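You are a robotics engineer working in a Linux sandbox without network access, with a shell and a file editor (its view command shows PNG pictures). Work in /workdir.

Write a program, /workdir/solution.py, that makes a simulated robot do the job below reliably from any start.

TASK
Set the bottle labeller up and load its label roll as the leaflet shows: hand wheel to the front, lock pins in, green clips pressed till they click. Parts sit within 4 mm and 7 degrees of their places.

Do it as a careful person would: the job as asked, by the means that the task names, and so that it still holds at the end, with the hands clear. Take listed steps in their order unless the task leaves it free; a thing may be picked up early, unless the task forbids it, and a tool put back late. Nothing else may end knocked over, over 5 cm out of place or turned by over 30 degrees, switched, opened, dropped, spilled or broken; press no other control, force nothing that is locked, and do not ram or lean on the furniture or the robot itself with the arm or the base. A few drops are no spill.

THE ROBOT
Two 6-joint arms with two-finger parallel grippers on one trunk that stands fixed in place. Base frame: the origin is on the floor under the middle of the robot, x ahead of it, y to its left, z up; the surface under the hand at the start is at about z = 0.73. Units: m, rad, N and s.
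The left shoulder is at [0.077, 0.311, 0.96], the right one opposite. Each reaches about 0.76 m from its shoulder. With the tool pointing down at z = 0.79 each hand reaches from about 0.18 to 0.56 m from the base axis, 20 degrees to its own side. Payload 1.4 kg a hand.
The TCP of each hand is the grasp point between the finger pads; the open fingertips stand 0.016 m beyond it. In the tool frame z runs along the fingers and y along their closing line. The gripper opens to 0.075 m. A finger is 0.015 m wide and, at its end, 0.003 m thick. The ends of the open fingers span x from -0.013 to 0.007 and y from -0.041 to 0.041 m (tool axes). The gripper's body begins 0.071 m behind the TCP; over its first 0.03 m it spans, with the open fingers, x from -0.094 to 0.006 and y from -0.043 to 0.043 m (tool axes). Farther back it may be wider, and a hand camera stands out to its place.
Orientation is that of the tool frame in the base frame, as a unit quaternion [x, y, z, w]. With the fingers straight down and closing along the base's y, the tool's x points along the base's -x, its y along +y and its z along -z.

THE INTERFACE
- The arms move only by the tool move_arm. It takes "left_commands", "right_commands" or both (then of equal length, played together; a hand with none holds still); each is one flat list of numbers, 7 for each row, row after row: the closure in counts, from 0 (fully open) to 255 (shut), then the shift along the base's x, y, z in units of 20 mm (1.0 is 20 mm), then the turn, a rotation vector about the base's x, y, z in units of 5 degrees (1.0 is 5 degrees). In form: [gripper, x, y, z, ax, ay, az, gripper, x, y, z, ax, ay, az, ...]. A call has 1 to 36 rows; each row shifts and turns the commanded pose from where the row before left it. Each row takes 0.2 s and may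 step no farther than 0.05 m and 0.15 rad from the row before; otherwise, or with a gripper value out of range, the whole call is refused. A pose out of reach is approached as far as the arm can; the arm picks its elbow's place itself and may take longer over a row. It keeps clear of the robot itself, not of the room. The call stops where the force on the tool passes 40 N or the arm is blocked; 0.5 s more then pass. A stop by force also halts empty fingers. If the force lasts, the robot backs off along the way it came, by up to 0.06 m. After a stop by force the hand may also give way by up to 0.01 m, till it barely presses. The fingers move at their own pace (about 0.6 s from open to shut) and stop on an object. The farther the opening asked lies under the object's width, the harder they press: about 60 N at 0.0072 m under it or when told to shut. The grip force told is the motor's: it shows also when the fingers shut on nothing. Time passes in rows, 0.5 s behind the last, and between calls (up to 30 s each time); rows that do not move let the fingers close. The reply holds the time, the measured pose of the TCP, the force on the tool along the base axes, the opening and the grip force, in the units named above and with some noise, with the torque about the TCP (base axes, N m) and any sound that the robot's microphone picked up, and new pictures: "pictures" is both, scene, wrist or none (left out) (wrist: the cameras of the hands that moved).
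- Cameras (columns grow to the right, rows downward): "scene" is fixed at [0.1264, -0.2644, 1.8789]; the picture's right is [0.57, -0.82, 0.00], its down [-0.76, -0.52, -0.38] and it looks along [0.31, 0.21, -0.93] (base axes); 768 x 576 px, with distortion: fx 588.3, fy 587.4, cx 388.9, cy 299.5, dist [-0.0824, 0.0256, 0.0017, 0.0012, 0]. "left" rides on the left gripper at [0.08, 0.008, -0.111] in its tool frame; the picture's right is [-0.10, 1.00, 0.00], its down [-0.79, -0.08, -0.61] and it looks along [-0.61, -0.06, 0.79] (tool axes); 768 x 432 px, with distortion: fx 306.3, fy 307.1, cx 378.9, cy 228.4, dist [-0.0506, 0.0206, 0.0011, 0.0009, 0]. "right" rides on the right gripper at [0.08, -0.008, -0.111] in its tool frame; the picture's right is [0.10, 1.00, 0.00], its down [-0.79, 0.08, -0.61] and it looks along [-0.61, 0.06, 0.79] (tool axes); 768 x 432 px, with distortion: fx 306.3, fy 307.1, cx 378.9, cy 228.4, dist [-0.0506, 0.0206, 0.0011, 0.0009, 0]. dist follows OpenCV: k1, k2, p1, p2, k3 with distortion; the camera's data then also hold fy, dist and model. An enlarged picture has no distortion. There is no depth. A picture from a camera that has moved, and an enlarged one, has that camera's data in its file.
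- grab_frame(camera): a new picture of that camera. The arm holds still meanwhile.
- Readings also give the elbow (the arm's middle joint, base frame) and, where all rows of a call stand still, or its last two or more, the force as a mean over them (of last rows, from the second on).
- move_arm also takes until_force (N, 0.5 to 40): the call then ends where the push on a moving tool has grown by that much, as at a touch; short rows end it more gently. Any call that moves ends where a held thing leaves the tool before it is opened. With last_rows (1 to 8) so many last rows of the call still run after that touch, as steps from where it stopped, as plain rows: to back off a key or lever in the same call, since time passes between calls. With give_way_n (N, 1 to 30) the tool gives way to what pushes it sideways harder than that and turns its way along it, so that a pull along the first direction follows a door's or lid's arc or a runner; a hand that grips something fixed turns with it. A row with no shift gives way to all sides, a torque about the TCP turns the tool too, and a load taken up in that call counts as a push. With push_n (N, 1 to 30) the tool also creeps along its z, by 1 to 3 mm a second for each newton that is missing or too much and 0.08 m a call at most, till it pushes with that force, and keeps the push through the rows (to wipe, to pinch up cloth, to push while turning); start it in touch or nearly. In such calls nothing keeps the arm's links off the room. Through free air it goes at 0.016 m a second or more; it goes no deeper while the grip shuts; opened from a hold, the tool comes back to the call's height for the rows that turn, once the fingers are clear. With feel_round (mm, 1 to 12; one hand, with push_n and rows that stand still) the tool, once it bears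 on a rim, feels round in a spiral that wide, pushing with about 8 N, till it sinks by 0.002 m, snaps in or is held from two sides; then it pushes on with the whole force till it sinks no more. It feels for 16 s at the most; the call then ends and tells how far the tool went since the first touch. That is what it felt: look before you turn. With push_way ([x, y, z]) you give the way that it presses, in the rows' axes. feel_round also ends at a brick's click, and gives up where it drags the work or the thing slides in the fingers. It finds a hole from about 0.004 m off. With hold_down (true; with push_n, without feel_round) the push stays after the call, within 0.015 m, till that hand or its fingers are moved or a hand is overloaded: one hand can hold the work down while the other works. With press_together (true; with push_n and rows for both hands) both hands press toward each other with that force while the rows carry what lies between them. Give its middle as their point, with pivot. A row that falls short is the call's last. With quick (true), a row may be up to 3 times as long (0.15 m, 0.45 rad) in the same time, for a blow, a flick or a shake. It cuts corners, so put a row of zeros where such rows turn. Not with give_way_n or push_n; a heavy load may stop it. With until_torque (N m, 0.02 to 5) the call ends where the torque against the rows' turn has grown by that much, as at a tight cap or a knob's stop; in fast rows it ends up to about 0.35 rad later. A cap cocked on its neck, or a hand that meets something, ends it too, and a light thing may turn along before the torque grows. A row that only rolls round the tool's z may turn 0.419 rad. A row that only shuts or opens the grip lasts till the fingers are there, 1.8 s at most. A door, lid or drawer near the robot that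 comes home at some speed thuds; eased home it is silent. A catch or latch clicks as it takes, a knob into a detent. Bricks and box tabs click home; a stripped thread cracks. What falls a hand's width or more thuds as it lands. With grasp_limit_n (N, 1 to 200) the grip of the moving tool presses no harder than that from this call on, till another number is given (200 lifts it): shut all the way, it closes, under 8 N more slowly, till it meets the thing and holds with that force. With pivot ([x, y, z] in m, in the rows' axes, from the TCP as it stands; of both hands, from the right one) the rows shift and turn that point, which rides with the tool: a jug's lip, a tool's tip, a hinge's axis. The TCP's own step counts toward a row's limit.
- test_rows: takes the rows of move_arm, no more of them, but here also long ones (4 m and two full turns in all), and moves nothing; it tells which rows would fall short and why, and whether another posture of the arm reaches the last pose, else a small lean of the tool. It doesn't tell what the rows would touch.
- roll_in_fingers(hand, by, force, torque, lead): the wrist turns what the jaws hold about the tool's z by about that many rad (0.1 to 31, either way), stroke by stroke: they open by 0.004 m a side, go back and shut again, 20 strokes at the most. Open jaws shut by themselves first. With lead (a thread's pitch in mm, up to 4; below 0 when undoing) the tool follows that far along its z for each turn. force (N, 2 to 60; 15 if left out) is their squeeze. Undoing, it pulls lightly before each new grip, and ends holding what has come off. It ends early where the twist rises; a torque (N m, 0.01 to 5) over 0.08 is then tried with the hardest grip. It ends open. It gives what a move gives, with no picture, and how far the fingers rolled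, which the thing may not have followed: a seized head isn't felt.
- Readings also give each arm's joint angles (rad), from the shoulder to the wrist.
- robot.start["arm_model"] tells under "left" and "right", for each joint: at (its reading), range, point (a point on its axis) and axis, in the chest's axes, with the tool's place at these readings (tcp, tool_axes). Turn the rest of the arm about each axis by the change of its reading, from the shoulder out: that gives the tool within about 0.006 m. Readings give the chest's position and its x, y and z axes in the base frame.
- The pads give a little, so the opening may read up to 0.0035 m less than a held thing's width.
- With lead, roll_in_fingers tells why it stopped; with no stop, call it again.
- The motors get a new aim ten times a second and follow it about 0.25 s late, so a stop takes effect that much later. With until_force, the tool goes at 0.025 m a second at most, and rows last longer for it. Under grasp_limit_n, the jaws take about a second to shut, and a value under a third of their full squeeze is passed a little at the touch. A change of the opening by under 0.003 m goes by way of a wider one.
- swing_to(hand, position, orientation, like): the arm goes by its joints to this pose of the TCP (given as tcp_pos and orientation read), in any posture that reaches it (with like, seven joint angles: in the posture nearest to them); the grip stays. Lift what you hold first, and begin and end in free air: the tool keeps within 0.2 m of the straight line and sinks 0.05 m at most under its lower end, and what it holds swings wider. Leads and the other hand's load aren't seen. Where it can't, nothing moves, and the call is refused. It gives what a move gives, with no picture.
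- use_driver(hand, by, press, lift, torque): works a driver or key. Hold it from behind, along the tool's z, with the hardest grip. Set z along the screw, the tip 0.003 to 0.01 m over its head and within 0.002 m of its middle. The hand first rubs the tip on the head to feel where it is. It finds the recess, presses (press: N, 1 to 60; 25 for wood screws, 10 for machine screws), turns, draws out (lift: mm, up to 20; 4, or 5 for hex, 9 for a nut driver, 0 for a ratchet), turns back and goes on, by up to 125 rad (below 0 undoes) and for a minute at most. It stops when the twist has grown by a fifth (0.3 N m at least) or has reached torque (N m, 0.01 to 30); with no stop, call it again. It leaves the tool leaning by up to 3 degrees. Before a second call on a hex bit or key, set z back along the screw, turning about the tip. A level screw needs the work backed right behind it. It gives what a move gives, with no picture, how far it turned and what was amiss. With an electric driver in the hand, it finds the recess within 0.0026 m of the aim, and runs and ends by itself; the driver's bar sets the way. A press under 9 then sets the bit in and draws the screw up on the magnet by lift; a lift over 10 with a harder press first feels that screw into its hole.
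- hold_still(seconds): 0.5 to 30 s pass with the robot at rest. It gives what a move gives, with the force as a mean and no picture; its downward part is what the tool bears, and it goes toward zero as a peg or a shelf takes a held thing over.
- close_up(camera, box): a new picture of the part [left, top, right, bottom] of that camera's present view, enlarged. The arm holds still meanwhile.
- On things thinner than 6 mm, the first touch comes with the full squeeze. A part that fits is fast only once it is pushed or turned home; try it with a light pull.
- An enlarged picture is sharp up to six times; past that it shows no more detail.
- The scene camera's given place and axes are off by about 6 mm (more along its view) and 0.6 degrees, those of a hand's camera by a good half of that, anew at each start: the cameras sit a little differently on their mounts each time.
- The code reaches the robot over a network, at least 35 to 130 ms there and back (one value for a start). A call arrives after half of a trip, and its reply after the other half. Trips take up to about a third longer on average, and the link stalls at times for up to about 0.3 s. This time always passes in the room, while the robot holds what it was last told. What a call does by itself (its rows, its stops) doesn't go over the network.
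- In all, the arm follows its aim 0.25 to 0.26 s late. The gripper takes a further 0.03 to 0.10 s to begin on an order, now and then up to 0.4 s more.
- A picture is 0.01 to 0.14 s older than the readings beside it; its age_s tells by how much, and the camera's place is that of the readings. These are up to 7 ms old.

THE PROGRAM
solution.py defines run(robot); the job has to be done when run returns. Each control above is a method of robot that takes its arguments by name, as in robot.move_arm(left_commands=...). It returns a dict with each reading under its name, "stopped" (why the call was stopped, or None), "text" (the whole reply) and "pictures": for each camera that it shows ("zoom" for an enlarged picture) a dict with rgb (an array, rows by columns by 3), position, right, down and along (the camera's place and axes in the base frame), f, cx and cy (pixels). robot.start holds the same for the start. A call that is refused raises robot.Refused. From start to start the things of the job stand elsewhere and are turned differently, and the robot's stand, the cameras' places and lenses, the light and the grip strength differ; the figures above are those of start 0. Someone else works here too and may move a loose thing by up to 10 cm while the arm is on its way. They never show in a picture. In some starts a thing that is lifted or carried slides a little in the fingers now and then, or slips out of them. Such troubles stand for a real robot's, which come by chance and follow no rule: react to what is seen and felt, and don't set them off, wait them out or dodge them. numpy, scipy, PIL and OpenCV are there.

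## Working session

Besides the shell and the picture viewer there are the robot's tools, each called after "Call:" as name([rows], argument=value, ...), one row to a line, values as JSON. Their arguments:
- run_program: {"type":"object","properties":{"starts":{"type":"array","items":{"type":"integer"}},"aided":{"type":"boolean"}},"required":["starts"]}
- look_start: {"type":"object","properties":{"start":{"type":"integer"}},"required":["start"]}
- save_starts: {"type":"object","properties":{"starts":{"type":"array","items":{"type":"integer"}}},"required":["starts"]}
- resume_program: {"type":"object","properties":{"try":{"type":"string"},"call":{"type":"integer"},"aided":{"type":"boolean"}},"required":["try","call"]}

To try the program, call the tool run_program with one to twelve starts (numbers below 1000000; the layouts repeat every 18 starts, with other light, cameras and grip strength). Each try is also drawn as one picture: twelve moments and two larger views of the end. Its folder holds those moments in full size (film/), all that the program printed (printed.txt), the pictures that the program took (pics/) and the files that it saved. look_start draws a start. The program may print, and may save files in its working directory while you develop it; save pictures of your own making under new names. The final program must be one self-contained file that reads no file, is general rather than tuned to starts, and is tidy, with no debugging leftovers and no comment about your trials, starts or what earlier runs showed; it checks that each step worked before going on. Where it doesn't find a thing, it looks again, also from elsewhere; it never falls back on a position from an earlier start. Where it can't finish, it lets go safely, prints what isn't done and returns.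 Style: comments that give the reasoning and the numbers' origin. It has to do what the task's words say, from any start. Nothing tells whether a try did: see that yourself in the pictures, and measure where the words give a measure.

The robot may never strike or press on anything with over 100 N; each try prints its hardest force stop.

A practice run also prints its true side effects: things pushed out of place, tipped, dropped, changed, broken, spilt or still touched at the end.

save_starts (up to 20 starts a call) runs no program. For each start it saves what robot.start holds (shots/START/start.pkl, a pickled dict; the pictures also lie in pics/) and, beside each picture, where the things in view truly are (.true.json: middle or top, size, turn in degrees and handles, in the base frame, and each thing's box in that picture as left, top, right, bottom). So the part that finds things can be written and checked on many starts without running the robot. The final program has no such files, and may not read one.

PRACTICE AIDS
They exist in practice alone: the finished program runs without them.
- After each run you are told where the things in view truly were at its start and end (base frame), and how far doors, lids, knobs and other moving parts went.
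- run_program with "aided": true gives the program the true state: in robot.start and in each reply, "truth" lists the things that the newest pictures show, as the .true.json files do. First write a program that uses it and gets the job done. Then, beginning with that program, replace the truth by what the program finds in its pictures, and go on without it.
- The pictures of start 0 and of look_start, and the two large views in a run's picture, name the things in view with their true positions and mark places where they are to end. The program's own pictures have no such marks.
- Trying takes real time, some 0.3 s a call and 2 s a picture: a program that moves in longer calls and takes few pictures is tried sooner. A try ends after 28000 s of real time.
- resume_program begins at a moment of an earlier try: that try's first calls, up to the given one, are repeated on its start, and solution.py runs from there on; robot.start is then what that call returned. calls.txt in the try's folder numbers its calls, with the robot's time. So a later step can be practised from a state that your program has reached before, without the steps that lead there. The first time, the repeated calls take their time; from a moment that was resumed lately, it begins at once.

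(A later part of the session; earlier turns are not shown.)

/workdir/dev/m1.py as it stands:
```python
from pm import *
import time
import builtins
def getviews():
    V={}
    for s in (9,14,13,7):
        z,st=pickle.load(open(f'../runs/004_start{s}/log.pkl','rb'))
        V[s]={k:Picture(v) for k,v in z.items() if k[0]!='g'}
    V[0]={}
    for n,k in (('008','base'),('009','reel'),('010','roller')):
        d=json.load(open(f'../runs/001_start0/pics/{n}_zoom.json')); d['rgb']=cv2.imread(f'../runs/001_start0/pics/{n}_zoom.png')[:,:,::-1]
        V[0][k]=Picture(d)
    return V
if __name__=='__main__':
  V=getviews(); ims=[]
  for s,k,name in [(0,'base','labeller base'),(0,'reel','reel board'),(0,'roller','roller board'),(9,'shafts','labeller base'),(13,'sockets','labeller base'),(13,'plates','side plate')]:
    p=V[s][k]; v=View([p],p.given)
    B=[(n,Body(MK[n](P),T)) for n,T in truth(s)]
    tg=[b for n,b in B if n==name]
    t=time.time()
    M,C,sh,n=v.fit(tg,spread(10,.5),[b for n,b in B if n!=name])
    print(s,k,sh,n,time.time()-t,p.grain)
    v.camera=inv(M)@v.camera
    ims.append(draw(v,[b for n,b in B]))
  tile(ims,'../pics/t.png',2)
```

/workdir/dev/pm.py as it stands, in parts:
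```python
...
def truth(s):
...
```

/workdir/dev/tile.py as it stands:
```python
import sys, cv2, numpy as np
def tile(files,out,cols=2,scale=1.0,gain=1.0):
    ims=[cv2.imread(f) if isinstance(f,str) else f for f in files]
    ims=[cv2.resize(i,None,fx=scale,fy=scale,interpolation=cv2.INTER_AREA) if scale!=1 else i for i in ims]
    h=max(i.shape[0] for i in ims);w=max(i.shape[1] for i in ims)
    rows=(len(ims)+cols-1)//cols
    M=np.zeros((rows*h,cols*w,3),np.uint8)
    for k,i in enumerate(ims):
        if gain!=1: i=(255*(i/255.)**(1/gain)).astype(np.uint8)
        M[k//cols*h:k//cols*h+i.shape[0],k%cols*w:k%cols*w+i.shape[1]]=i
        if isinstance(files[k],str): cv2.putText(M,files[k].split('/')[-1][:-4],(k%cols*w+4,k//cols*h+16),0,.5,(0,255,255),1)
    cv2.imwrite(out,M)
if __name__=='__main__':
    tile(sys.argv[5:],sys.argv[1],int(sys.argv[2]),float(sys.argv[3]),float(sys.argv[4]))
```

```bash
cd /workdir; cat dev/pm.py dev/P.json dev/lib.py dev/kin0.py dev/mot0.py
```

```text
# parametric models for measuring
from lib import *
P=dict(bt=10,wx0=28,wx1=38,wy0=8,wy1=155,s1=118,s2=35,sz=82,sr=12,se=-49,sc=4,sr2=8.5,hx=-36,hr=4.5,kx=56,ky=-95,kiw=10,kil=122,kw=3,kh=13,lx0=-78,lx1=-62,ly0=30,ly1=130,
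  n0=45,n0w=5.5,n0d=20,n1=12.5,n1w=9,n1d=17,n2=-27.5,nk=-7.5,nkw=6,nkd=7,
  pl=51,pe=13, bl=47,br=14,cl=51,cr=7,ar=4, ow0=-82,ow1=-69,owr=19.3,oe=64,
  dr=12.5,dc=1, rr=12.5,rc=15, sb=16,sf=4,si=12.5, ph=35,
  jx=60,jx2=118,jy=-35,jiw=10,jil=122,jw=3,jh=8,qx=-60,qy=72,qiw=6,qil=104,qw=3,qh=8,cx0=-85,cx1=-15,cy0=8,cy1=-62,clen=32,cwid=8,ch=8,
  ex=-105,ex2=-25,ey=50,eiw=10,eil=56,ew=3,eh=12,fx=85,fy=75,fy2=20,fr=8,fh=28,gx=-85,gy=-55,gs=22,gl=50,gw=6,gh=7,ix=45,iy=-55,i_s=16,il=60)
def base(P):
    s=Shape(); g=type('P',(),P)
    s.box((-85,85),(-170,170),(0,g.bt)).box((g.wx0,g.wx1),(g.wy0,g.wy1),(g.bt,105))
    for y in (g.s1,g.s2):
        s.lathe([(g.se,g.sr2),(g.se+g.sc,g.sr),(g.wx0,g.sr)],(0,y,g.sz))
        s.ring(np.array([g.hx,y,g.sz+g.sr-.45]),2,g.hr,(1,0),(1,0))
    for x in (-g.kx,g.kx): s.socket((x,g.ky),(g.kiw,g.kil),g.kw,(g.bt,g.bt+g.kh))
    c=[(g.lx0,g.ly0),(g.lx1,g.ly0),(g.lx1,g.ly1),(g.lx0,g.ly1)]
    for a,b in zip(c,c[1:]+c[:1]): s.line((*a,g.bt),(*b,g.bt),EZ,EZ)
    return s
def plate(P):
    s=Shape(); g=type('P',(),P); H=27.5
    N=[(g.n0,g.n0w,g.n0d),(g.n1,g.n1w,g.n1d),(g.nk,g.nkw,g.nkd),(g.n2,g.n1w,g.n1d)]
    o=[(-60,-H),(60,-H),(60,H)]
    for y,w,d in N: o+=[(y+w/2,H),(y+w/2,H-d),(y-w/2,H-d),(y-w/2,H)]
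    o+=[(-60,H)]
    s.prism(o,0,(-4,4))
    for a,b in zip(o[2::2],o[3::2]): s.block((-4,4),(b[0],a[0]),(-H,a[1]))
    return s
def peel(P):
    s=Shape(); g=type('P',(),P)
    o=[(-g.pl,-18),(g.pl,-18),(g.pl,-18+g.pe),(68,-18+g.pe),(68,18),(-68,18),(-68,-18+g.pe),(-g.pl,-18+g.pe)]
    s.prism([(z,x) for x,z in o[::-1]],1,(-2,2))
    return s.block((-g.pl,g.pl),(-2,2),(-18,18)).block((-68,68),(-2,2),(-18+g.pe,18))
def black(P):
    g=type('P',(),P); h=[(g.bl,g.br),(g.bl,g.cr),(g.cl,g.cr),(g.cl,g.ar),(66,g.ar)]
    return Shape().lathe([(-x,r) for x,r in h[::-1]]+h)
def orange(P):
    g=type('P',(),P); h=[(g.bl,g.br),(g.bl,g.cr),(g.cl,g.cr),(g.cl,g.ar)]
    return Shape().lathe([(g.ow0,g.owr),(g.ow1,g.owr),(g.ow1,g.ar)]+[(-x,r) for x,r in h[::-1]]+h+[(g.oe,g.ar)])
def hollow(s,x,r):
    for sg in (-1,1): s.ring(np.array([sg*x,0,0]),0,r,(sg,0),(sg,0))
    return s
def disc(P): return hollow(Shape().lathe([(-4,34),(4,34)]),4,P['dr'])
def roll(P): return hollow(hollow(Shape().lathe([(-20,28),(20,28)]),20,P['rr']),20,P['rc'])
def spool(P):
    h=[(28-P['sf'],P['sb']),(28-P['sf'],20),(28,20)]
    return hollow(Shape().lathe([(-x,r) for x,r in h[::-1]]+h),28,P['si'])
def pin(P): return Shape().lathe([(30-P['ph'],6.5),(30,6.5)],axis=2)
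def clip(P): return Shape().box((-7.5,7.5),(-32,32),(-7.5,7.5))
def rboard(P):
    s=Shape(); g=type('P',(),P)
    s.box((-150,150),(-105,105),(0,8))
    for x in (g.jx,g.jx2): s.socket((x,g.jy),(g.jiw,g.jil),g.jw,(8,8+g.jh))
    s.socket((g.qx,g.qy),(g.qil,g.qiw),g.qw,(8,8+g.qh))
    for x in (g.cx0,g.cx1):
        for y in (g.cy0,g.cy1): s.box((x-g.cwid/2,x+g.cwid/2),(y-g.clen/2,y+g.clen/2),(8,8+g.ch))
    return s
def lboard(P):
    s=Shape(); g=type('P',(),P)
    s.box((-150,150),(-105,105),(0,8))
    for x in (g.ex,g.ex2): s.socket((x,g.ey),(g.eiw,g.eil),g.ew,(8,8+g.eh))
    for y in (g.fy,g.fy2): s.lathe([(8,g.fr),(8+g.fh,g.fr)],(g.fx,y,0),2)
    for sg in (-1,1):
        s.box((g.gx-g.gl/2,g.gx+g.gl/2),(g.gy+sg*g.gs-g.gw/2,g.gy+sg*g.gs+g.gw/2),(8,8+g.gh))
        s.box((g.ix-g.il/2,g.ix+g.il/2),(g.iy+sg*g.i_s-g.gw/2,g.iy+sg*g.i_s+g.gw/2),(8,8+g.gh))
    return s
MK={'labeller base':base,'side plate':plate,'white peel plate':peel,'black roller':black,'orange drive roller':orange,'yellow guide disc':disc,'label roll':roll,'blue take-up spool':spool,'red lock pin':pin,'green axle clip':clip,'roller board':rboard,'reel board':lboard}
BASE={0:(.47,.075),6:(.47,.075),14:(.47,.075),9:(.52,.025),8:(.52,.025),13:(.52,-.125),7:(.52,-.025),3:(.52,-.125),5:(.52,-.125),17:(.52,-.125),12:(.52,-.075),15:(.52,-.075)}
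def truth(s):
    L=[]
    for c in ('scene','left','right'):
        for t in json.load(open(f'/workdir/shots/{s}/pics/000_{c}.true.json'))['things']:
            if t['name'] in MK and not any(u['name']==t['name'] and u['centre']==t['centre'] for u in L): L.append(t)
    L=[t for t in L if t['name']!='labeller base']+[dict(name='labeller base',centre=[*BASE.get(s,(.52,-.025)),.73],yaw=-90)]
    out=[]
    for t in L:
        c=np.array(t['centre'],float); R=rot(EZ*(t['yaw']+90)*DEG)
        if 'board' in t['name']: c[2]=.73
        if 'orange' in t['name']: c+=R[:,0]*.009
        out.append((t['name'],pose(c,R)))
    return out
if os.path.exists('/workdir/dev/P.json'): P.update(json.load(open('/workdir/dev/P.json')))
for k,v in dict(fx0=6,fb0=-8,fo0=2.5,fz1=-3,fx1=6.3,fb1=-22,fo1=6.5,fi1=0,fz2=-57,fx2=6.5,fb2=-62,fi2=3,fo2=23,fob2=16).items(): P.setdefault(k,v)
def fingers(P,gap):
    g=type('P',(),P); s=Shape()
    secs=[(16,g.fx0,g.fb0,0,g.fo0,g.fo0),(g.fz1,g.fx1,g.fb1,g.fi1,g.fo1,g.fo1),(g.fz2,g.fx2,g.fb2,g.fi2,g.fo2,g.fob2)]
    for sg in (-1,1):
        Q=[np.array([(xf,sg*(gap/2+yi),z),(xf,sg*(gap/2+yo),z),(xb,sg*(gap/2+yb),z),(xb,sg*(gap/2+yi),z)]) for z,xf,xb,yi,yo,yb in secs]
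        for k,(a,b) in enumerate(zip(Q,Q[1:])):
            mid=(a+b).mean(0)/2
            n=unit(np.cross(np.roll(b,-1,0)-b,b-a)); n*=np.sign(((a+b)/2-mid)*n).sum(1)[:,None]*0+np.sign((((a+b)/2-mid)*n).sum(1))[:,None]
            for i in range(4):
                s.line(a[i],b[i],n[i],n[i-1])
                if k==0: s.line(a[i],a[(i+1)%4],n[i],EZ)
            s.solid(np.vstack([a,b]))
    s.block((-94,7),(-gap/2-24,gap/2+24),(-101,g.fz2))
    return s
{"bt": 9.27442586334359, "wx0": 28.699977731691686, "wx1": 37.07210858985289, "wy0": 9.117226434001106, "wy1": 154.99087994530458, "s1": 118.84823989675816, "s2": 35.33817941872991, "sz": 84.84876852184867, "sr": 11.9920793967189, "se": -49.19036836999337, "sc": 4.080408274089072, "sr2": 9.031640380584522, "hx": -36.12980397869019, "hr": 3.7199639019172803, "kx": 56.28842666139669, "ky": -95.39492639935867, "kiw": 8.892843426219171, "kil": 121.19421549385885, "kw": 3.8019517138545647, "kh": 13.847233299654146, "lx0": -77.89633972807923, "lx1": -62.053847231639104, "ly0": 30.248921907943654, "ly1": 130.43676361956062, "n0": 45.21424180049686, "n0w": 5.1274245591285865, "n0d": 19.608136352734487, "n1": 12.15936338941333, "n1w": 8.992587561604429, "n1d": 17.786663301104923, "n2": -27.849676129055116, "nk": -7.879508839294159, "nkw": 6.627093200589114, "nkd": 6.822884708750978, "pl": 51.09655227615426, "pe": 12.488107338223347, "bl": 46.84749869574375, "br": 13.832875939058228, "cl": 50.00247220179929, "cr": 6.761087964693114, "ar": 3.763162773233233, "ow0": -79.19621103436008, "ow1": -66.16259354659402, "owr": 19.756194332502382, "oe": 64.60029586249665, "dr": 13.648976029257408, "dc": 1, "rr": 13.91590965300798, "rc": 14.801534864852389, "sb": 15.92756727592819, "sf": 3.7499089293756454, "si": 12.753896585678058, "ph": 36.24774183224904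, "jx": 59.766034867877764, "jx2": 117.96026238866682, "jy": -35.3072212198887, "jiw": 10.771342686610689, "jil": 123.63350207939702, "jw": 2.990147444203021, "jh": 7.984004415110323, "qx": -59.607578106980256, "qy": 71.97164277965136, "qiw": 4.740840423231382, "qil": 104.7956610361255, "qw": 3.4820452749539235, "qh": 7.953549238628722, "cx0": -89.62710020632636, "cx1": -21.36570693785561, "cy0": 7.351762902876255, "cy1": -61.9499803244079, "clen": 31.555290876677933, "cwid": 7.383717755487001, "ch": 8.423178016459417, "ex": -105.55803324009167, "ex2": -25.454859755858934, "ey": 50.81375727085408, "eiw": 10.096774005290396, "eil": 54.701377110496416, "ew": 3.413027184729248, "eh": 12.032742456552247, "fx": 84.64749273278011, "fy": 74.77377151478463, "fy2": 19.74446272913843, "fr": 7.63873732373404, "fh": 29.394678561614715, "gx": -82.63479526105964, "gy": -54.338168070654035, "gs": 23.110569043854703, "gl": 48.566866117195815, "gw": 4.662784825973465, "gh": 4.9941971282945445, "ix": 48.26778863479487, "iy": -54.9251052315539, "i_s": 17.14577991096147, "il": 59.9236198621515, "fx0": 6, "fb0": -5.629383139815013, "fo0": 2.58274992728313, "fz1": -10.181113018088114, "fx1": 6.257594597780037, "fb1": -27.900509315384184, "fo1": 7.118273160421511, "fi1": 0.559999139039525, "fz2": -53.307138580062315, "fx2": 6.717495804019505, "fb2": -64.0923477855323, "fi2": 3.1134992440066194, "fo2": 24.42884766937596, "fob2": 13.58207289397938}import glob,os,pickle,json,sys
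_G=globals()
for f in sorted(glob.glob('/workdir/src/[0-9]*.py')):
    exec(compile(open(f).read(),f,'exec'),_G)
np.set_printoptions(precision=2,suppress=True,linewidth=200)
from tile import tile
def draw(view,bodies,others=(),k=0,scale=1,img=None,col=(0,255,255),gain=1.3):
    p=view.pictures[k]
    if img is None:
        img=(255*(p.rgb[:,:,::-1]/255.)**(1/gain)).astype(np.uint8)
        img=cv2.resize(img,None,fx=scale,fy=scale,interpolation=cv2.INTER_CUBIC)
    m=Marks(p,view.camera,bodies,[*others,*view.riders],3,3000)
    for u in m.pixel:
        cv2.circle(img,tuple(np.round(((u+.5)*scale-.5)*16).astype(int)),10,col,-1,cv2.LINE_AA,4)
    return img
import numpy as np, pickle
from scipy.spatial.transform import Rotation as Rot
def rv(v): return Rot.from_rotvec(v).as_matrix()
def pose(R,p):
    T=np.eye(4);T[:3,:3]=R;T[:3,3]=p;return T
DOWN=np.diag([-1.,1,-1])
class Kin:
    def __init__(s,m,chest=(0,0,0.96)):
        k=[0,1,3,4,5,6]
        s.at=np.array(m['at'])[k]; s.rng=np.array(m['range'])[k]; s.pt=np.array(m['point'])[k]+chest
        s.ax=np.array(m['axis'])[k]; s.ax/=np.linalg.norm(s.ax,axis=1)[:,None]
        R=np.array(m['tool_axes']).T; u,_,vt=np.linalg.svd(R)
        s.T0=pose(u@vt,np.array(m['tcp'])+chest)
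    def fk(s,q,jac=False):
        T=np.eye(4); A=[];P=[]
        for i in range(6):
            A.append(T[:3,:3]@s.ax[i]); P.append(T[:3,:3]@s.pt[i]+T[:3,3])
            R=rv(s.ax[i]*(q[i]-s.at[i])); T=T@pose(R,s.pt[i]-R@s.pt[i])
        T=T@s.T0
        if not jac: return T
        A=np.array(A);P=np.array(P)
        return T,np.vstack([np.cross(A,T[:3,3]-P).T,A.T]),P
    def ik(s,T,q=None):
        q=s.at.copy() if q is None else q.copy()
        for i in range(60):
            F,J,_=s.fk(q,True)
            e=np.r_[T[:3,3]-F[:3,3],0.2*Rot.from_matrix(T[:3,:3]@F[:3,:3].T).as_rotvec()]
            if np.abs(e).max()<1e-5: break
            J=J*np.array([1,1,1,.2,.2,.2])[:,None]
            d=J.T@np.linalg.solve(J@J.T+1e-5*np.eye(6),e)
            q=np.clip(q+d*min(1,.4/np.abs(d).max()),s.rng[:,0],s.rng[:,1])
        return q,np.linalg.norm(e)
if __name__=='__main__':
    d=pickle.load(open('../shots/0/start.pkl','rb'))
    k=Kin(d['arm_model']['right'])
    for s in [1,3,15]:
        d2=pickle.load(open(f'../shots/{s}/start.pkl','rb'))
        q=np.array(d2['right_joint angles'])[[0,1,3,4,5,6]]
        print(k.fk(q)[:3,3],d2['right_tcp_pos'])
    for name,p in [('rear socket',(0.58,-0.07,0.78)),('rear socket2',(0.58,-0.22,0.78)),('front sock',(0.47,-0.07,0.78)),('plate far',(0.63,-0.478,0.78)),('plate',(0.608,-0.38,0.78))]:
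        for yaw in [0,90,-90,180]:
            out=[]
            for ly,lx in [(0,0),(0,20),(0,-20),(0,40),(10,0),(10,20),(20,0),(30,0),(45,0)]:
                R=rv([np.radians(lx),0,0])@rv([0,-np.radians(ly),0])@rv([0,0,np.radians(yaw)])@DOWN
                q,e=k.ik(pose(R,p))
                out.append(f"{ly},{lx}:{'%.2f'%q[2] if e<1e-3 else 'x%.0f'%(e*1000)}")
            print(name,yaw,' '.join(out))
import numpy as np, pickle, time
from scipy.spatial.transform import Rotation as Rot
def rv(v): return Rot.from_rotvec(v).as_matrix()
def lg(R): return Rot.from_matrix(R).as_rotvec()
def pose(R,p):
    T=np.eye(4);T[:3,:3]=R;T[:3,3]=p;return T
DOWN=np.diag([-1.,1,-1])
def ori(yaw=0,lean=0,side=0):
    return rv([np.radians(side),0,0])@rv([0,-np.radians(lean),0])@rv([0,0,np.radians(yaw)])@DOWN
LOG=[]
np.set_printoptions(precision=4,suppress=True,linewidth=200)
class Arm:
    def __init__(s,robot,h):
        s.r=robot;s.h=h;s.last=robot.start;s.cmd=s.read();s.grip=0
    def read(s):
        return pose(Rot.from_quat(s.last[s.h+'_orientation']).as_matrix(),s.last[s.h+'_tcp_pos'])
    def go(s,T,step=0.03,grip=None,hold=0,**kw):
        if grip is not None: s.grip=grip
        d=T[:3,3]-s.cmd[:3,3]; w=lg(T[:3,:3]@s.cmd[:3,:3].T)
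        n=int(max(1,np.ceil(np.linalg.norm(d)/step),np.ceil(np.linalg.norm(w)/0.12)))
        rows=[s.grip,*(d/n/0.02),*(np.degrees(w)/n/5)]*n+[s.grip,0,0,0,0,0,0]*hold
        s.last=s.r.move_arm(**{s.h+'_commands':[float(x) for x in rows]},**kw)
        s.cmd=T.copy()
        F=s.read()
        print(s.h,'t',s.last['t'],'err mm',(F[:3,3]-T[:3,3])*1e3,'deg',np.degrees(lg(F[:3,:3]@T[:3,:3].T)).round(2),'F',s.last[s.h+'_force'],s.last['stopped'])
        LOG.append(('go',s.h,T.copy(),{k:v for k,v in s.last.items() if k!='pictures'}))
        return s.last
    def pic(s,cam=None,box=None):
        cam=cam or s.h
        r=s.r.grab_frame(camera=cam) if box is None else s.r.close_up(camera=cam,box=box)
        LOG.append(('pic',s.h,cam,box,r))
        return r
```

View /workdir/pics/leaf.png

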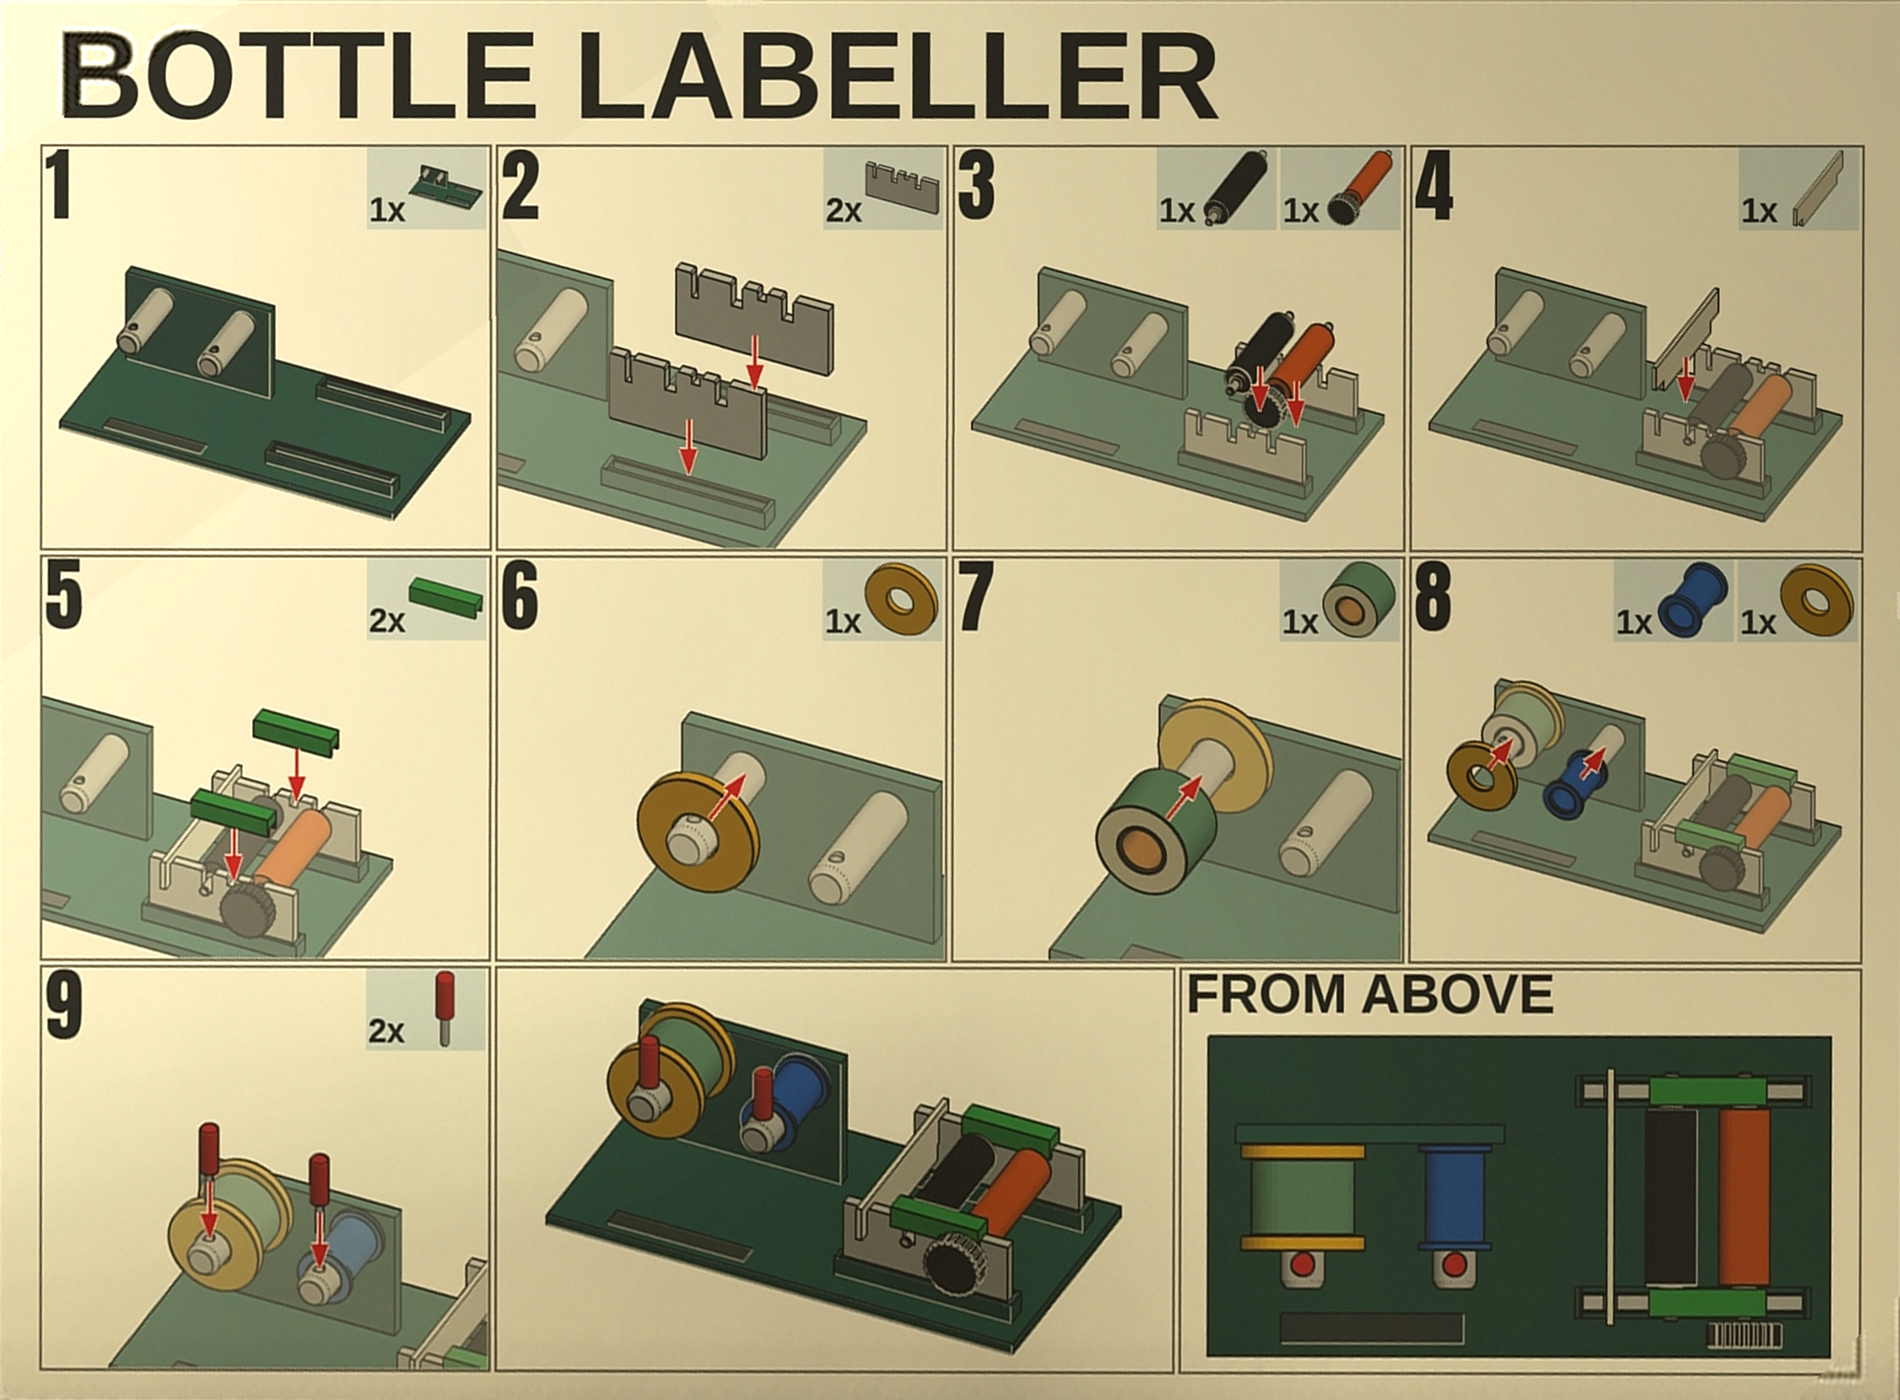

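View /workdir/start0/pics/000_scene.png

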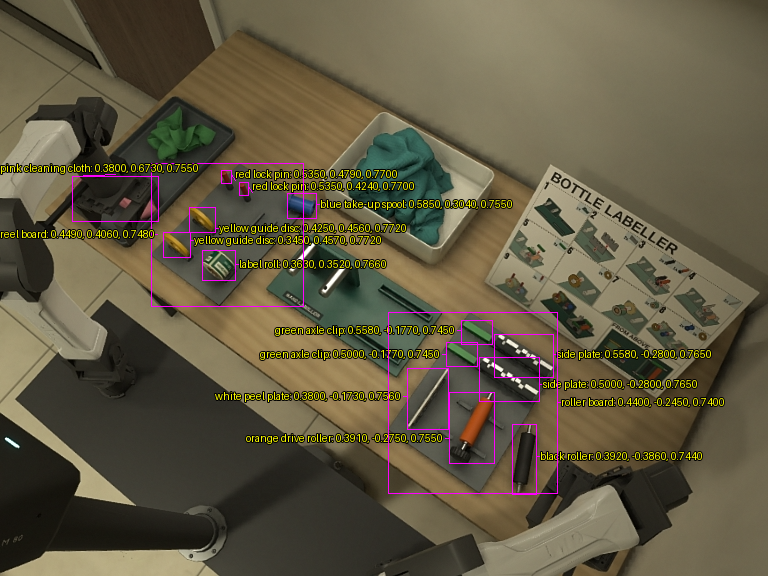

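```bash
cd /workdir; python3 - <<'E'
import sys; sys.path.insert(0,'dev')
from pm import *
for s in range(18):
    T=truth(s)
    print(s,' | '.join(f"{n.split()[-1][:5] if 'oller' not in n else n[:3]} {t[0,3]*1e3:.0f},{t[1,3]*1e3:.0f},{t[2,3]*1e3-730:.0f} {np.degrees(np.arctan2(t[1,0],t[0,0])):.0f}" for n,t in sorted(T,key=lambda a:a[0]) if n in ('labeller base','black roller','orange drive roller','label roll','blue take-up spool','green axle clip','roller board','reel board')))
d=pickle.load(open('shots/0/start.pkl','rb'))
print(d.keys()); print(d['arm_model']['right']); print(d['pictures']['left'].keys())
print(json.load(open('shots/0/pics/000_scene.true.json'))['things'][:3])
E
cat solution.py; ls runs/007_start9 runs/006_start5; cat dev/tile.py; cat dev/ba.py dev/m3.py
```

```text
0 bla 392,-386,14 -160 | spool 585,304,25 109 | clip 500,-177,15 0 | clip 558,-177,15 0 | roll 363,352,36 -1 | base 470,75,0 0 | ora 400,-274,25 5 | board 449,406,0 -1 | rol 440,-245,0 0
1 bla 351,-50,14 109 | spool 340,108,20 -103 | clip 550,-277,15 0 | clip 614,-247,15 149 | roll 489,235,37 -63 | base 520,-25,0 0 | ora 476,-458,22 -115 | board 496,278,0 3 | rol 490,-345,0 0
2 bla 452,-444,22 -167 | spool 377,50,20 32 | clip 534,-275,15 2 | clip 592,-273,15 2 | roll 424,304,36 4 | base 520,-25,0 0 | ora 654,-406,17 88 | board 489,305,0 -3
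3 bla 318,-442,14 90 | spool 370,-1,20 46 | clip 539,-345,15 167 | clip 615,-351,15 -135 | roll 467,175,36 156 | base 520,-125,0 0 | ora 401,-587,17 36 | board 529,229,0 -4 | rol 490,-445,0 0
4 bla 372,-340,27 180 | spool 331,50,20 30 | clip 550,-277,15 0 | clip 608,-277,15 0 | roll 495,259,36 40 | base 520,-25,0 0 | ora 467,-451,22 35 | rol 490,-345,0 0
5 bla 386,-229,14 108 | spool 613,185,28 -120 | clip 554,-354,15 -17 | clip 608,-377,15 0 | roll 413,178,36 -5 | base 520,-125,0 0 | ora 384,-599,20 -79 | board 502,227,0 -5
6 bla 380,-242,30 3 | spool 644,353,20 46 | clip 497,-177,15 3 | clip 555,-174,15 3 | roll 396,377,36 -87 | base 470,75,0 0 | ora 444,-391,21 -130 | board 440,395,0 0 | rol 440,-248,0 3
7 bla 344,-177,14 57 | spool 515,329,28 -76 | clip 550,-277,15 0 | clip 608,-277,15 0 | roll 395,255,36 -4 | base 520,-25,0 0 | ora 414,-471,21 65 | board 484,305,0 -4 | rol 490,-345,0 0
8 bla 470,-445,14 156 | spool 339,305,24 163 | clip 550,-227,15 0 | clip 608,-227,15 0 | roll 447,305,36 -7 | base 520,25,0 0 | ora 437,-357,30 0 | board 495,355,0 0 | rol 490,-295,0 0
9 bla 375,-113,14 -178 | spool 650,424,24 -175 | clip 548,-227,15 1 | clip 591,-197,15 13 | roll 437,276,36 164 | base 520,25,0 0 | ora 486,-458,20 -105 | board 482,342,0 -8 | rol 489,-296,0 1
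10 bla 374,-115,14 105 | spool 351,264,28 84 | clip 537,-264,15 -44 | clip 601,-273,15 2 | roll 411,261,36 -3 | base 520,-25,0 0 | ora 364,-450,22 -48 | board 499,311,0 -3 | rol 486,-346,0 2
11 bla 516,-498,14 -174 | spool 370,83,20 -177 | clip 539,-262,15 -37 | clip 608,-277,15 0 | roll 468,256,36 178 | base 520,-25,0 0 | ora 345,-397,22 90 | board 492,319,0 2 | rol 490,-345,0 0
12 bla 394,-519,14 -2 | spool 346,193,24 -130 | clip 550,-327,15 0 | clip 608,-327,15 0 | roll 479,222,36 79 | base 520,-75,0 0 | ora 391,-422,22 5 | board 507,251,0 2 | rol 490,-395,0 0
13 bla 363,-296,14 -94 | spool 481,156,28 29 | clip 533,-379,15 2 | clip 591,-377,15 2 | roll 409,147,36 1 | base 520,-125,0 0 | ora 438,-552,22 120 | board 493,203,0 1
14 bla 378,-238,30 0 | spool 309,193,20 161 | clip 498,-178,15 0 | clip 556,-179,15 0 | roll 428,364,36 62 | base 470,75,0 0 | ora 381,-361,21 72 | board 459,396,0 2
15 bla 401,-531,14 -1 | spool 377,55,20 96 | clip 552,-311,15 140 | clip 605,-321,15 4 | roll 482,219,36 -132 | base 520,-75,0 0 | ora 443,-461,30 4 | board 506,253,0 1 | rol 491,-396,0 4
16 bla 320,-290,14 93 | spool 504,202,28 -60 | clip 545,-258,15 -23 | clip 608,-277,15 0 | roll 420,215,36 0 | base 520,-25,0 0 | ora 432,-461,20 -13 | rol 490,-345,0 0
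17 bla 450,-447,30 4 | spool 557,323,20 172 | clip 584,-374,15 -17 | clip 623,-375,15 4 | roll 434,119,36 -173 | base 520,-125,0 0 | ora 417,-590,21 46 | rol 510,-451,0 4
dict_keys(['stopped', 'text', 't', 'left_tcp_pos', 'left_orientation', 'left_force', 'left_moment', 'left_finger_gap', 'left_gripper_force', 'left_joint angles', 'left_elbow', 'right_tcp_pos', 'right_orientation', 'right_force', 'right_moment', 'right_finger_gap', 'right_gripper_force', 'right_joint angles', 'right_elbow', 'chest position', 'chest axes', 'pictures', 'arm_model'])
{'at': [-0.57631, 0.10961, 0.0, 1.7921, 1.25838, 1.57778, -0.5599], 'range': [[-2.58309, 3.01942], [-1.53589, 2.05949], [0.0, 0.0], [0.03491, 3.05433], [-1.53589, 1.53589], [0.03491, 3.10669], [-2.05949, 2.05949]], 'point': [[0.06, -0.3, -0.0409], [0.0768, -0.3109, 0.0], [0.0768, -0.3109, 0.0], [0.101, -0.3266, 0.2624], [0.3116, -0.4635, 0.2396], [0.3436, -0.4843, 0.1648], [0.3098, -0.4626, 0.1303]], 'axis': [[0.0, 0.0, 1.0], [0.5449, 0.8385, 0.0], [0.0, 0.0, 0.0], [0.5449, 0.8385, 0.0], [0.5449, 0.8385, 0.0], [-0.8384, 0.5448, 0.0186], [-0.0194, 0.0042, -0.9998]], 'slides': [False, False, False, False, False, False, False], 'tcp': [0.2632, -0.4613, 0.0002], 'tool_axes': [[-0.9997, 0.0162, 0.0195], [0.0163, 0.9999, 0.0039], [-0.0194, 0.0042, -0.9998]]}
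dict_keys(['position', 'right', 'down', 'along', 'f', 'cx', 'cy', 'fy', 'dist', 'model', 'age_s', 'rgb'])
[{'name': 'yellow guide disc', 'centre': [0.345, 0.457, 0.772], 'size': [0.068, 0.008, 0.068], 'yaw': -91.0, 'tilt': 0, 'foot_top_z': [0.738, 0.806], 'box': [163, 232, 190, 257]}, {'name': 'yellow guide disc', 'centre': [0.425, 0.456, 0.772], 'size': [0.068, 0.008, 0.068], 'yaw': -91.0, 'tilt': 0, 'foot_top_z': [0.738, 0.806], 'box': [189, 207, 215, 232]}, {'name': 'label roll', 'centre': [0.363, 0.352, 0.766], 'size': [0.056, 0.04, 0.056], 'yaw': -91.0, 'tilt': 0, 'foot_top_z': [0.738, 0.794], 'box': [202, 250, 235, 280]}]
import numpy as np, pickle, time
from scipy.spatial.transform import Rotation as Rot
def rv(v): return Rot.from_rotvec(v).as_matrix()
def lg(R): return Rot.from_matrix(R).as_rotvec()
def pose(R,p):
    T=np.eye(4);T[:3,:3]=R;T[:3,3]=p;return T
DOWN=np.diag([-1.,1,-1])
def ori(yaw=0,lean=0,side=0):
    return rv([np.radians(side),0,0])@rv([0,-np.radians(lean),0])@rv([0,0,np.radians(yaw)])@DOWN
LOG=[]
np.set_printoptions(precision=4,suppress=True,linewidth=200)
class Arm:
    def __init__(s,robot,h):
        s.r=robot;s.h=h;s.last=robot.start;s.cmd=s.read();s.grip=0
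    def read(s):
        return pose(Rot.from_quat(s.last[s.h+'_orientation']).as_matrix(),s.last[s.h+'_tcp_pos'])
    def go(s,T,step=0.03,grip=None,hold=0,**kw):
        if grip is not None: s.grip=grip
        d=T[:3,3]-s.cmd[:3,3]; w=lg(T[:3,:3]@s.cmd[:3,:3].T)
        n=int(max(1,np.ceil(np.linalg.norm(d)/step),np.ceil(np.linalg.norm(w)/0.12)))
        rows=[s.grip,*(d/n/0.02),*(np.degrees(w)/n/5)]*n+[s.grip,0,0,0,0,0,0]*hold
        s.last=s.r.move_arm(**{s.h+'_commands':[float(x) for x in rows]},**kw)
        s.cmd=T.copy()
        F=s.read()
        print(s.h,'t',s.last['t'],'err mm',(F[:3,3]-T[:3,3])*1e3,'deg',np.degrees(lg(F[:3,:3]@T[:3,:3].T)).round(2),'F',s.last[s.h+'_force'],s.last['stopped'])
        LOG.append(('go',s.h,T.copy(),{k:v for k,v in s.last.items() if k!='pictures'}))
        return s.last
    def pic(s,cam=None,box=None):
        cam=cam or s.h
        r=s.r.grab_frame(camera=cam) if box is None else s.r.close_up(camera=cam,box=box)
        LOG.append(('pic',s.h,cam,box,r))
        return r
import cv2,io,contextlib
def proj(p,X):
    d=np.asarray(X)-p['position']; x=np.array([d@p['right'],d@p['down']])/(d@p['along'])
    r2=x@x; x=x*(1+p['dist'][0]*r2+p['dist'][1]*r2*r2)
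    return x*p['f']+[p['cx'],p['cy']]
def run(robot):
    p=robot.start['pictures']['scene']
    R=Arm(robot,'right');L=Arm(robot,'left')
    def sz(name,w=90):
        u,v=proj(p,L.read()[:3,3]+[0,0,0.03])
        z=L.pic('scene',[int(u-w),int(v-w*.75),int(u+w),int(v+w*.75)])['pictures']['zoom']
        cv2.imwrite(name+'.png',z['rgb'][:,:,::-1])
    with contextlib.redirect_stdout(io.StringIO()):
        for yaw,g in ((0,0),(-90,0),(-90,128),(-90,255),(70,200)):
            L.go(pose(ori(yaw,0),(0.38,0.30,0.90)),grip=g,hold=4,pictures='none'); sz(f'g{yaw}_{g}')
            r=L.pic(); cv2.imwrite(f'w{yaw}_{g}.png',r['pictures']['left']['rgb'][:,:,::-1])
        r=L.pic(None,[256,120,512,264]); z=r['pictures']['zoom']; cv2.imwrite(f'wz.png',z['rgb'][:,:,::-1])
        L.grip=0
        for P,yaw,lean in [((0.40,0.38,0.90),0,0),((0.55,0.38,0.86),0,25),((0.36,0.40,0.86),0,25),((0.44,0.14,0.88),0,25),((0.45,0.14,0.84),0,40),((0.48,0.14,0.90),0,10),((0.50,0.06,0.90),-30,25),((0.35,0.35,0.93),0,0)]:
            L.go(pose(ori(yaw,lean),P),pictures='none'); L.pic(); L.pic(None,[192,60,576,276])
        for P,yaw,lean in [((0.40,-0.33,0.90),0,0),((0.55,-0.33,0.85),0,25),((0.58,-0.33,0.84),0,35),((0.45,-0.22,0.85),0,10),((0.46,-0.07,0.86),0,25),((0.54,-0.07,0.84),0,30),((0.45,-0.28,0.85),-70,10),((0.45,-0.28,0.85),60,10)]:
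            R.go(pose(ori(yaw,lean),P),pictures='none'); R.pic(); R.pic(None,[192,60,576,276])
    print({k:(v.shape if k=='rgb' else v) for k,v in z.items()})
    print([(l[3]['left_finger_gap'],l[3]['left_gripper_force']) for l in LOG if l[0]=='go'][:6])
    pickle.dump((LOG,robot.start),open('log.pkl','wb'))
runs/006_start5:
calls.txt
film
film.png
log.pkl
pics
printed.txt
solution.py

runs/007_start9:
calls.txt
film
film.png
g-90_0.png
g-90_128.png
g-90_255.png
g0_0.png
g70_200.png
log.pkl
pics
printed.txt
solution.py
w-90_0.png
w-90_128.png
w-90_255.png
w0_0.png
w70_200.png
wz.png
import sys, cv2, numpy as np
def tile(files,out,cols=2,scale=1.0,gain=1.0):
    ims=[cv2.imread(f) if isinstance(f,str) else f for f in files]
    ims=[cv2.resize(i,None,fx=scale,fy=scale,interpolation=cv2.INTER_AREA) if scale!=1 else i for i in ims]
    h=max(i.shape[0] for i in ims);w=max(i.shape[1] for i in ims)
    rows=(len(ims)+cols-1)//cols
    M=np.zeros((rows*h,cols*w,3),np.uint8)
    for k,i in enumerate(ims):
        if gain!=1: i=(255*(i/255.)**(1/gain)).astype(np.uint8)
        M[k//cols*h:k//cols*h+i.shape[0],k%cols*w:k%cols*w+i.shape[1]]=i
        if isinstance(files[k],str): cv2.putText(M,files[k].split('/')[-1][:-4],(k%cols*w+4,k//cols*h+16),0,.5,(0,255,255),1)
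    cv2.imwrite(out,M)
if __name__=='__main__':
    tile(sys.argv[5:],sys.argv[1],int(sys.argv[2]),float(sys.argv[3]),float(sys.argv[4]))
from pm import *
from scipy.spatial import cKDTree
def bundle(groups,free,iters=5,sig=3.0,width=1.6):
    P0=dict(P)
    for it in range(iters):
        H=np.eye(len(free))/sig**2; b=np.array([(P0[k]-P[k])/sig**2 for k in free]); shares=[]; cache={}
        for G in groups:
            v=G['view']; key=G.get('key',0)
            if key not in cache: cache[key]=(G['mk'](P),[G['mk']({**P,k:P[k]+1e-3}) for k in free])
            S,Sd=cache[key]; body=Body(S,G['T0'])
            if 'M' not in G: G['M']=v.fit([body],G['cov'],G['others'])[0]
            G['M'],_,sh,n=v.refine([body],G['cov'],G['others'],start=G['M']); shares.append(sh); G['sh']=sh
            if sh<0.45: continue
            body=body.at(G['M']@G['T0']); G['body']=body
            To=inv(v.camera)@body.T; eye=inv(To)[:3,3]; X=S.samples(eye)[0]; D=[]
            for s in Sd:
                Y=s.samples(eye)[0]; D.append((Y-X)/1e-3@To[:3,:3].T if len(Y)==len(X) else X*0)
            D=np.array(D); tree=cKDTree(apply(To,X))
            B=np.kron(np.eye(2),v.camera[:3,:3]); W=np.linalg.inv(B.T@G['cov']@B)
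            d0=B.T@difference(body.T,G['T0'])
            A=np.zeros((6+len(free),)*2); r=np.zeros(6+len(free)); A[:6,:6]=W; r[:6]=-W@d0
            for p in v.pictures:
                m=Marks(p,v.camera,[body],[*G['others'],*v.riders],3,900)
                if not len(m.point): continue
                J=m.jacobian(To[:3,3]); idx=tree.query(m.point)[1]
                J=np.hstack([J,np.einsum('knj,nj->nk',D[:,idx],J[:,:3])])
                off,st=m.crossings(9); slack=np.hypot(.9,.25e-3*p.focal[0]/m.point[:,2])
                wd=width*(2 if it<iters//2 else 1)
                me=st*np.exp(-.5*(off/(wd*slack[:,None]))**2); c=me.argmax(1); i=np.arange(len(c)); w=me[i,c]/(2*slack)**2
                A+=J.T@(J*w[:,None]); r+=J.T@(w*off[i,c])
            K=A[6:,:6]@np.linalg.inv(A[:6,:6]); H+=A[6:,6:]-K@A[:6,6:]; b+=r[6:]-K@r[:6]
        d=np.linalg.solve(H,b)
        for k,x in zip(free,d): P[k]=float(P[k]+x)
    sd=np.sqrt(np.diag(np.linalg.inv(H)))
    print('shares',np.array(shares)); print(' '.join(f'{k}={P[k]:.2f}({s:.2f})' for k,s in zip(free,sd)))
def save(): json.dump(P,open('/workdir/dev/P.json','w'))
def tool(r,h): return pose(r[h+'_tcp_pos'],Rotation.from_quat(r[h+'_orientation']).as_matrix())
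from ba import *
from m1 import getviews
import time
def wrist_views(path,start):
    L=pickle.load(open(path,'rb')); LOG=L[0] if isinstance(L,tuple) else L
    out=[]; 
    for l in LOG:
        if l[0]=='go': last=l[3]; continue
        if l[2]=='scene': continue
        p=Picture(list(l[4]['pictures'].values())[0])
        if l[3] is None: out.append(dict(s=start,h=l[2],pics=[p],r=last))
        else: out[-1]['pics'].append(p)
    return out
if __name__=='__main__':
  W=wrist_views('../runs/007_start9/log.pkl',9)+wrist_views('../runs/003_start0/log.pkl',0)
  mount={}; res=[]
  for w in W:
    p=w['pics'][0]; T=tool(w['r'],w['h']); F=fingers(P,w['r'][w['h']+'_finger_gap']*1e3)
    key=(w['s'],w['h'])
    if key not in mount:
        M=View(w['pics'],p.given).fit([Body(F,T)],spread(4,.35))[0]; mount[key]=inv(p.given)@M@T
    v=View(w['pics'],p.given,[Body(F,p.given@mount[key],.002)])
    B=[Body(MK[n](P),T_) for n,T_ in truth(w['s'])]
    t=time.time()
    M,sc=v.search(B,spread(8,3.5),pivot=T[:3,3])
    M,C,sh,n=v.refine(B,spread(8,3.5),pivot=T[:3,3],start=M)
    cam=inv(M)@p.given; true=cam@mount[key]
    d=difference(true,T)
    print(w['s'],w['h'][0],'sc %.2f sh %.2f'%(sc,sh),n,'err',(d[:3]*1e3).round(1),(d[3:]*57.3).round(1),'q',np.array(w['r'][w['h']+'_joint angles'])[[0,1,3,4,5,6]],'%.1fs'%(time.time()-t))
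    res.append(dict(w,pics=None,cam=cam,mount=mount[key],true=true,read=T,sh=sh,given=p.given))
  pickle.dump(res,open('wv.pkl','wb'))
```

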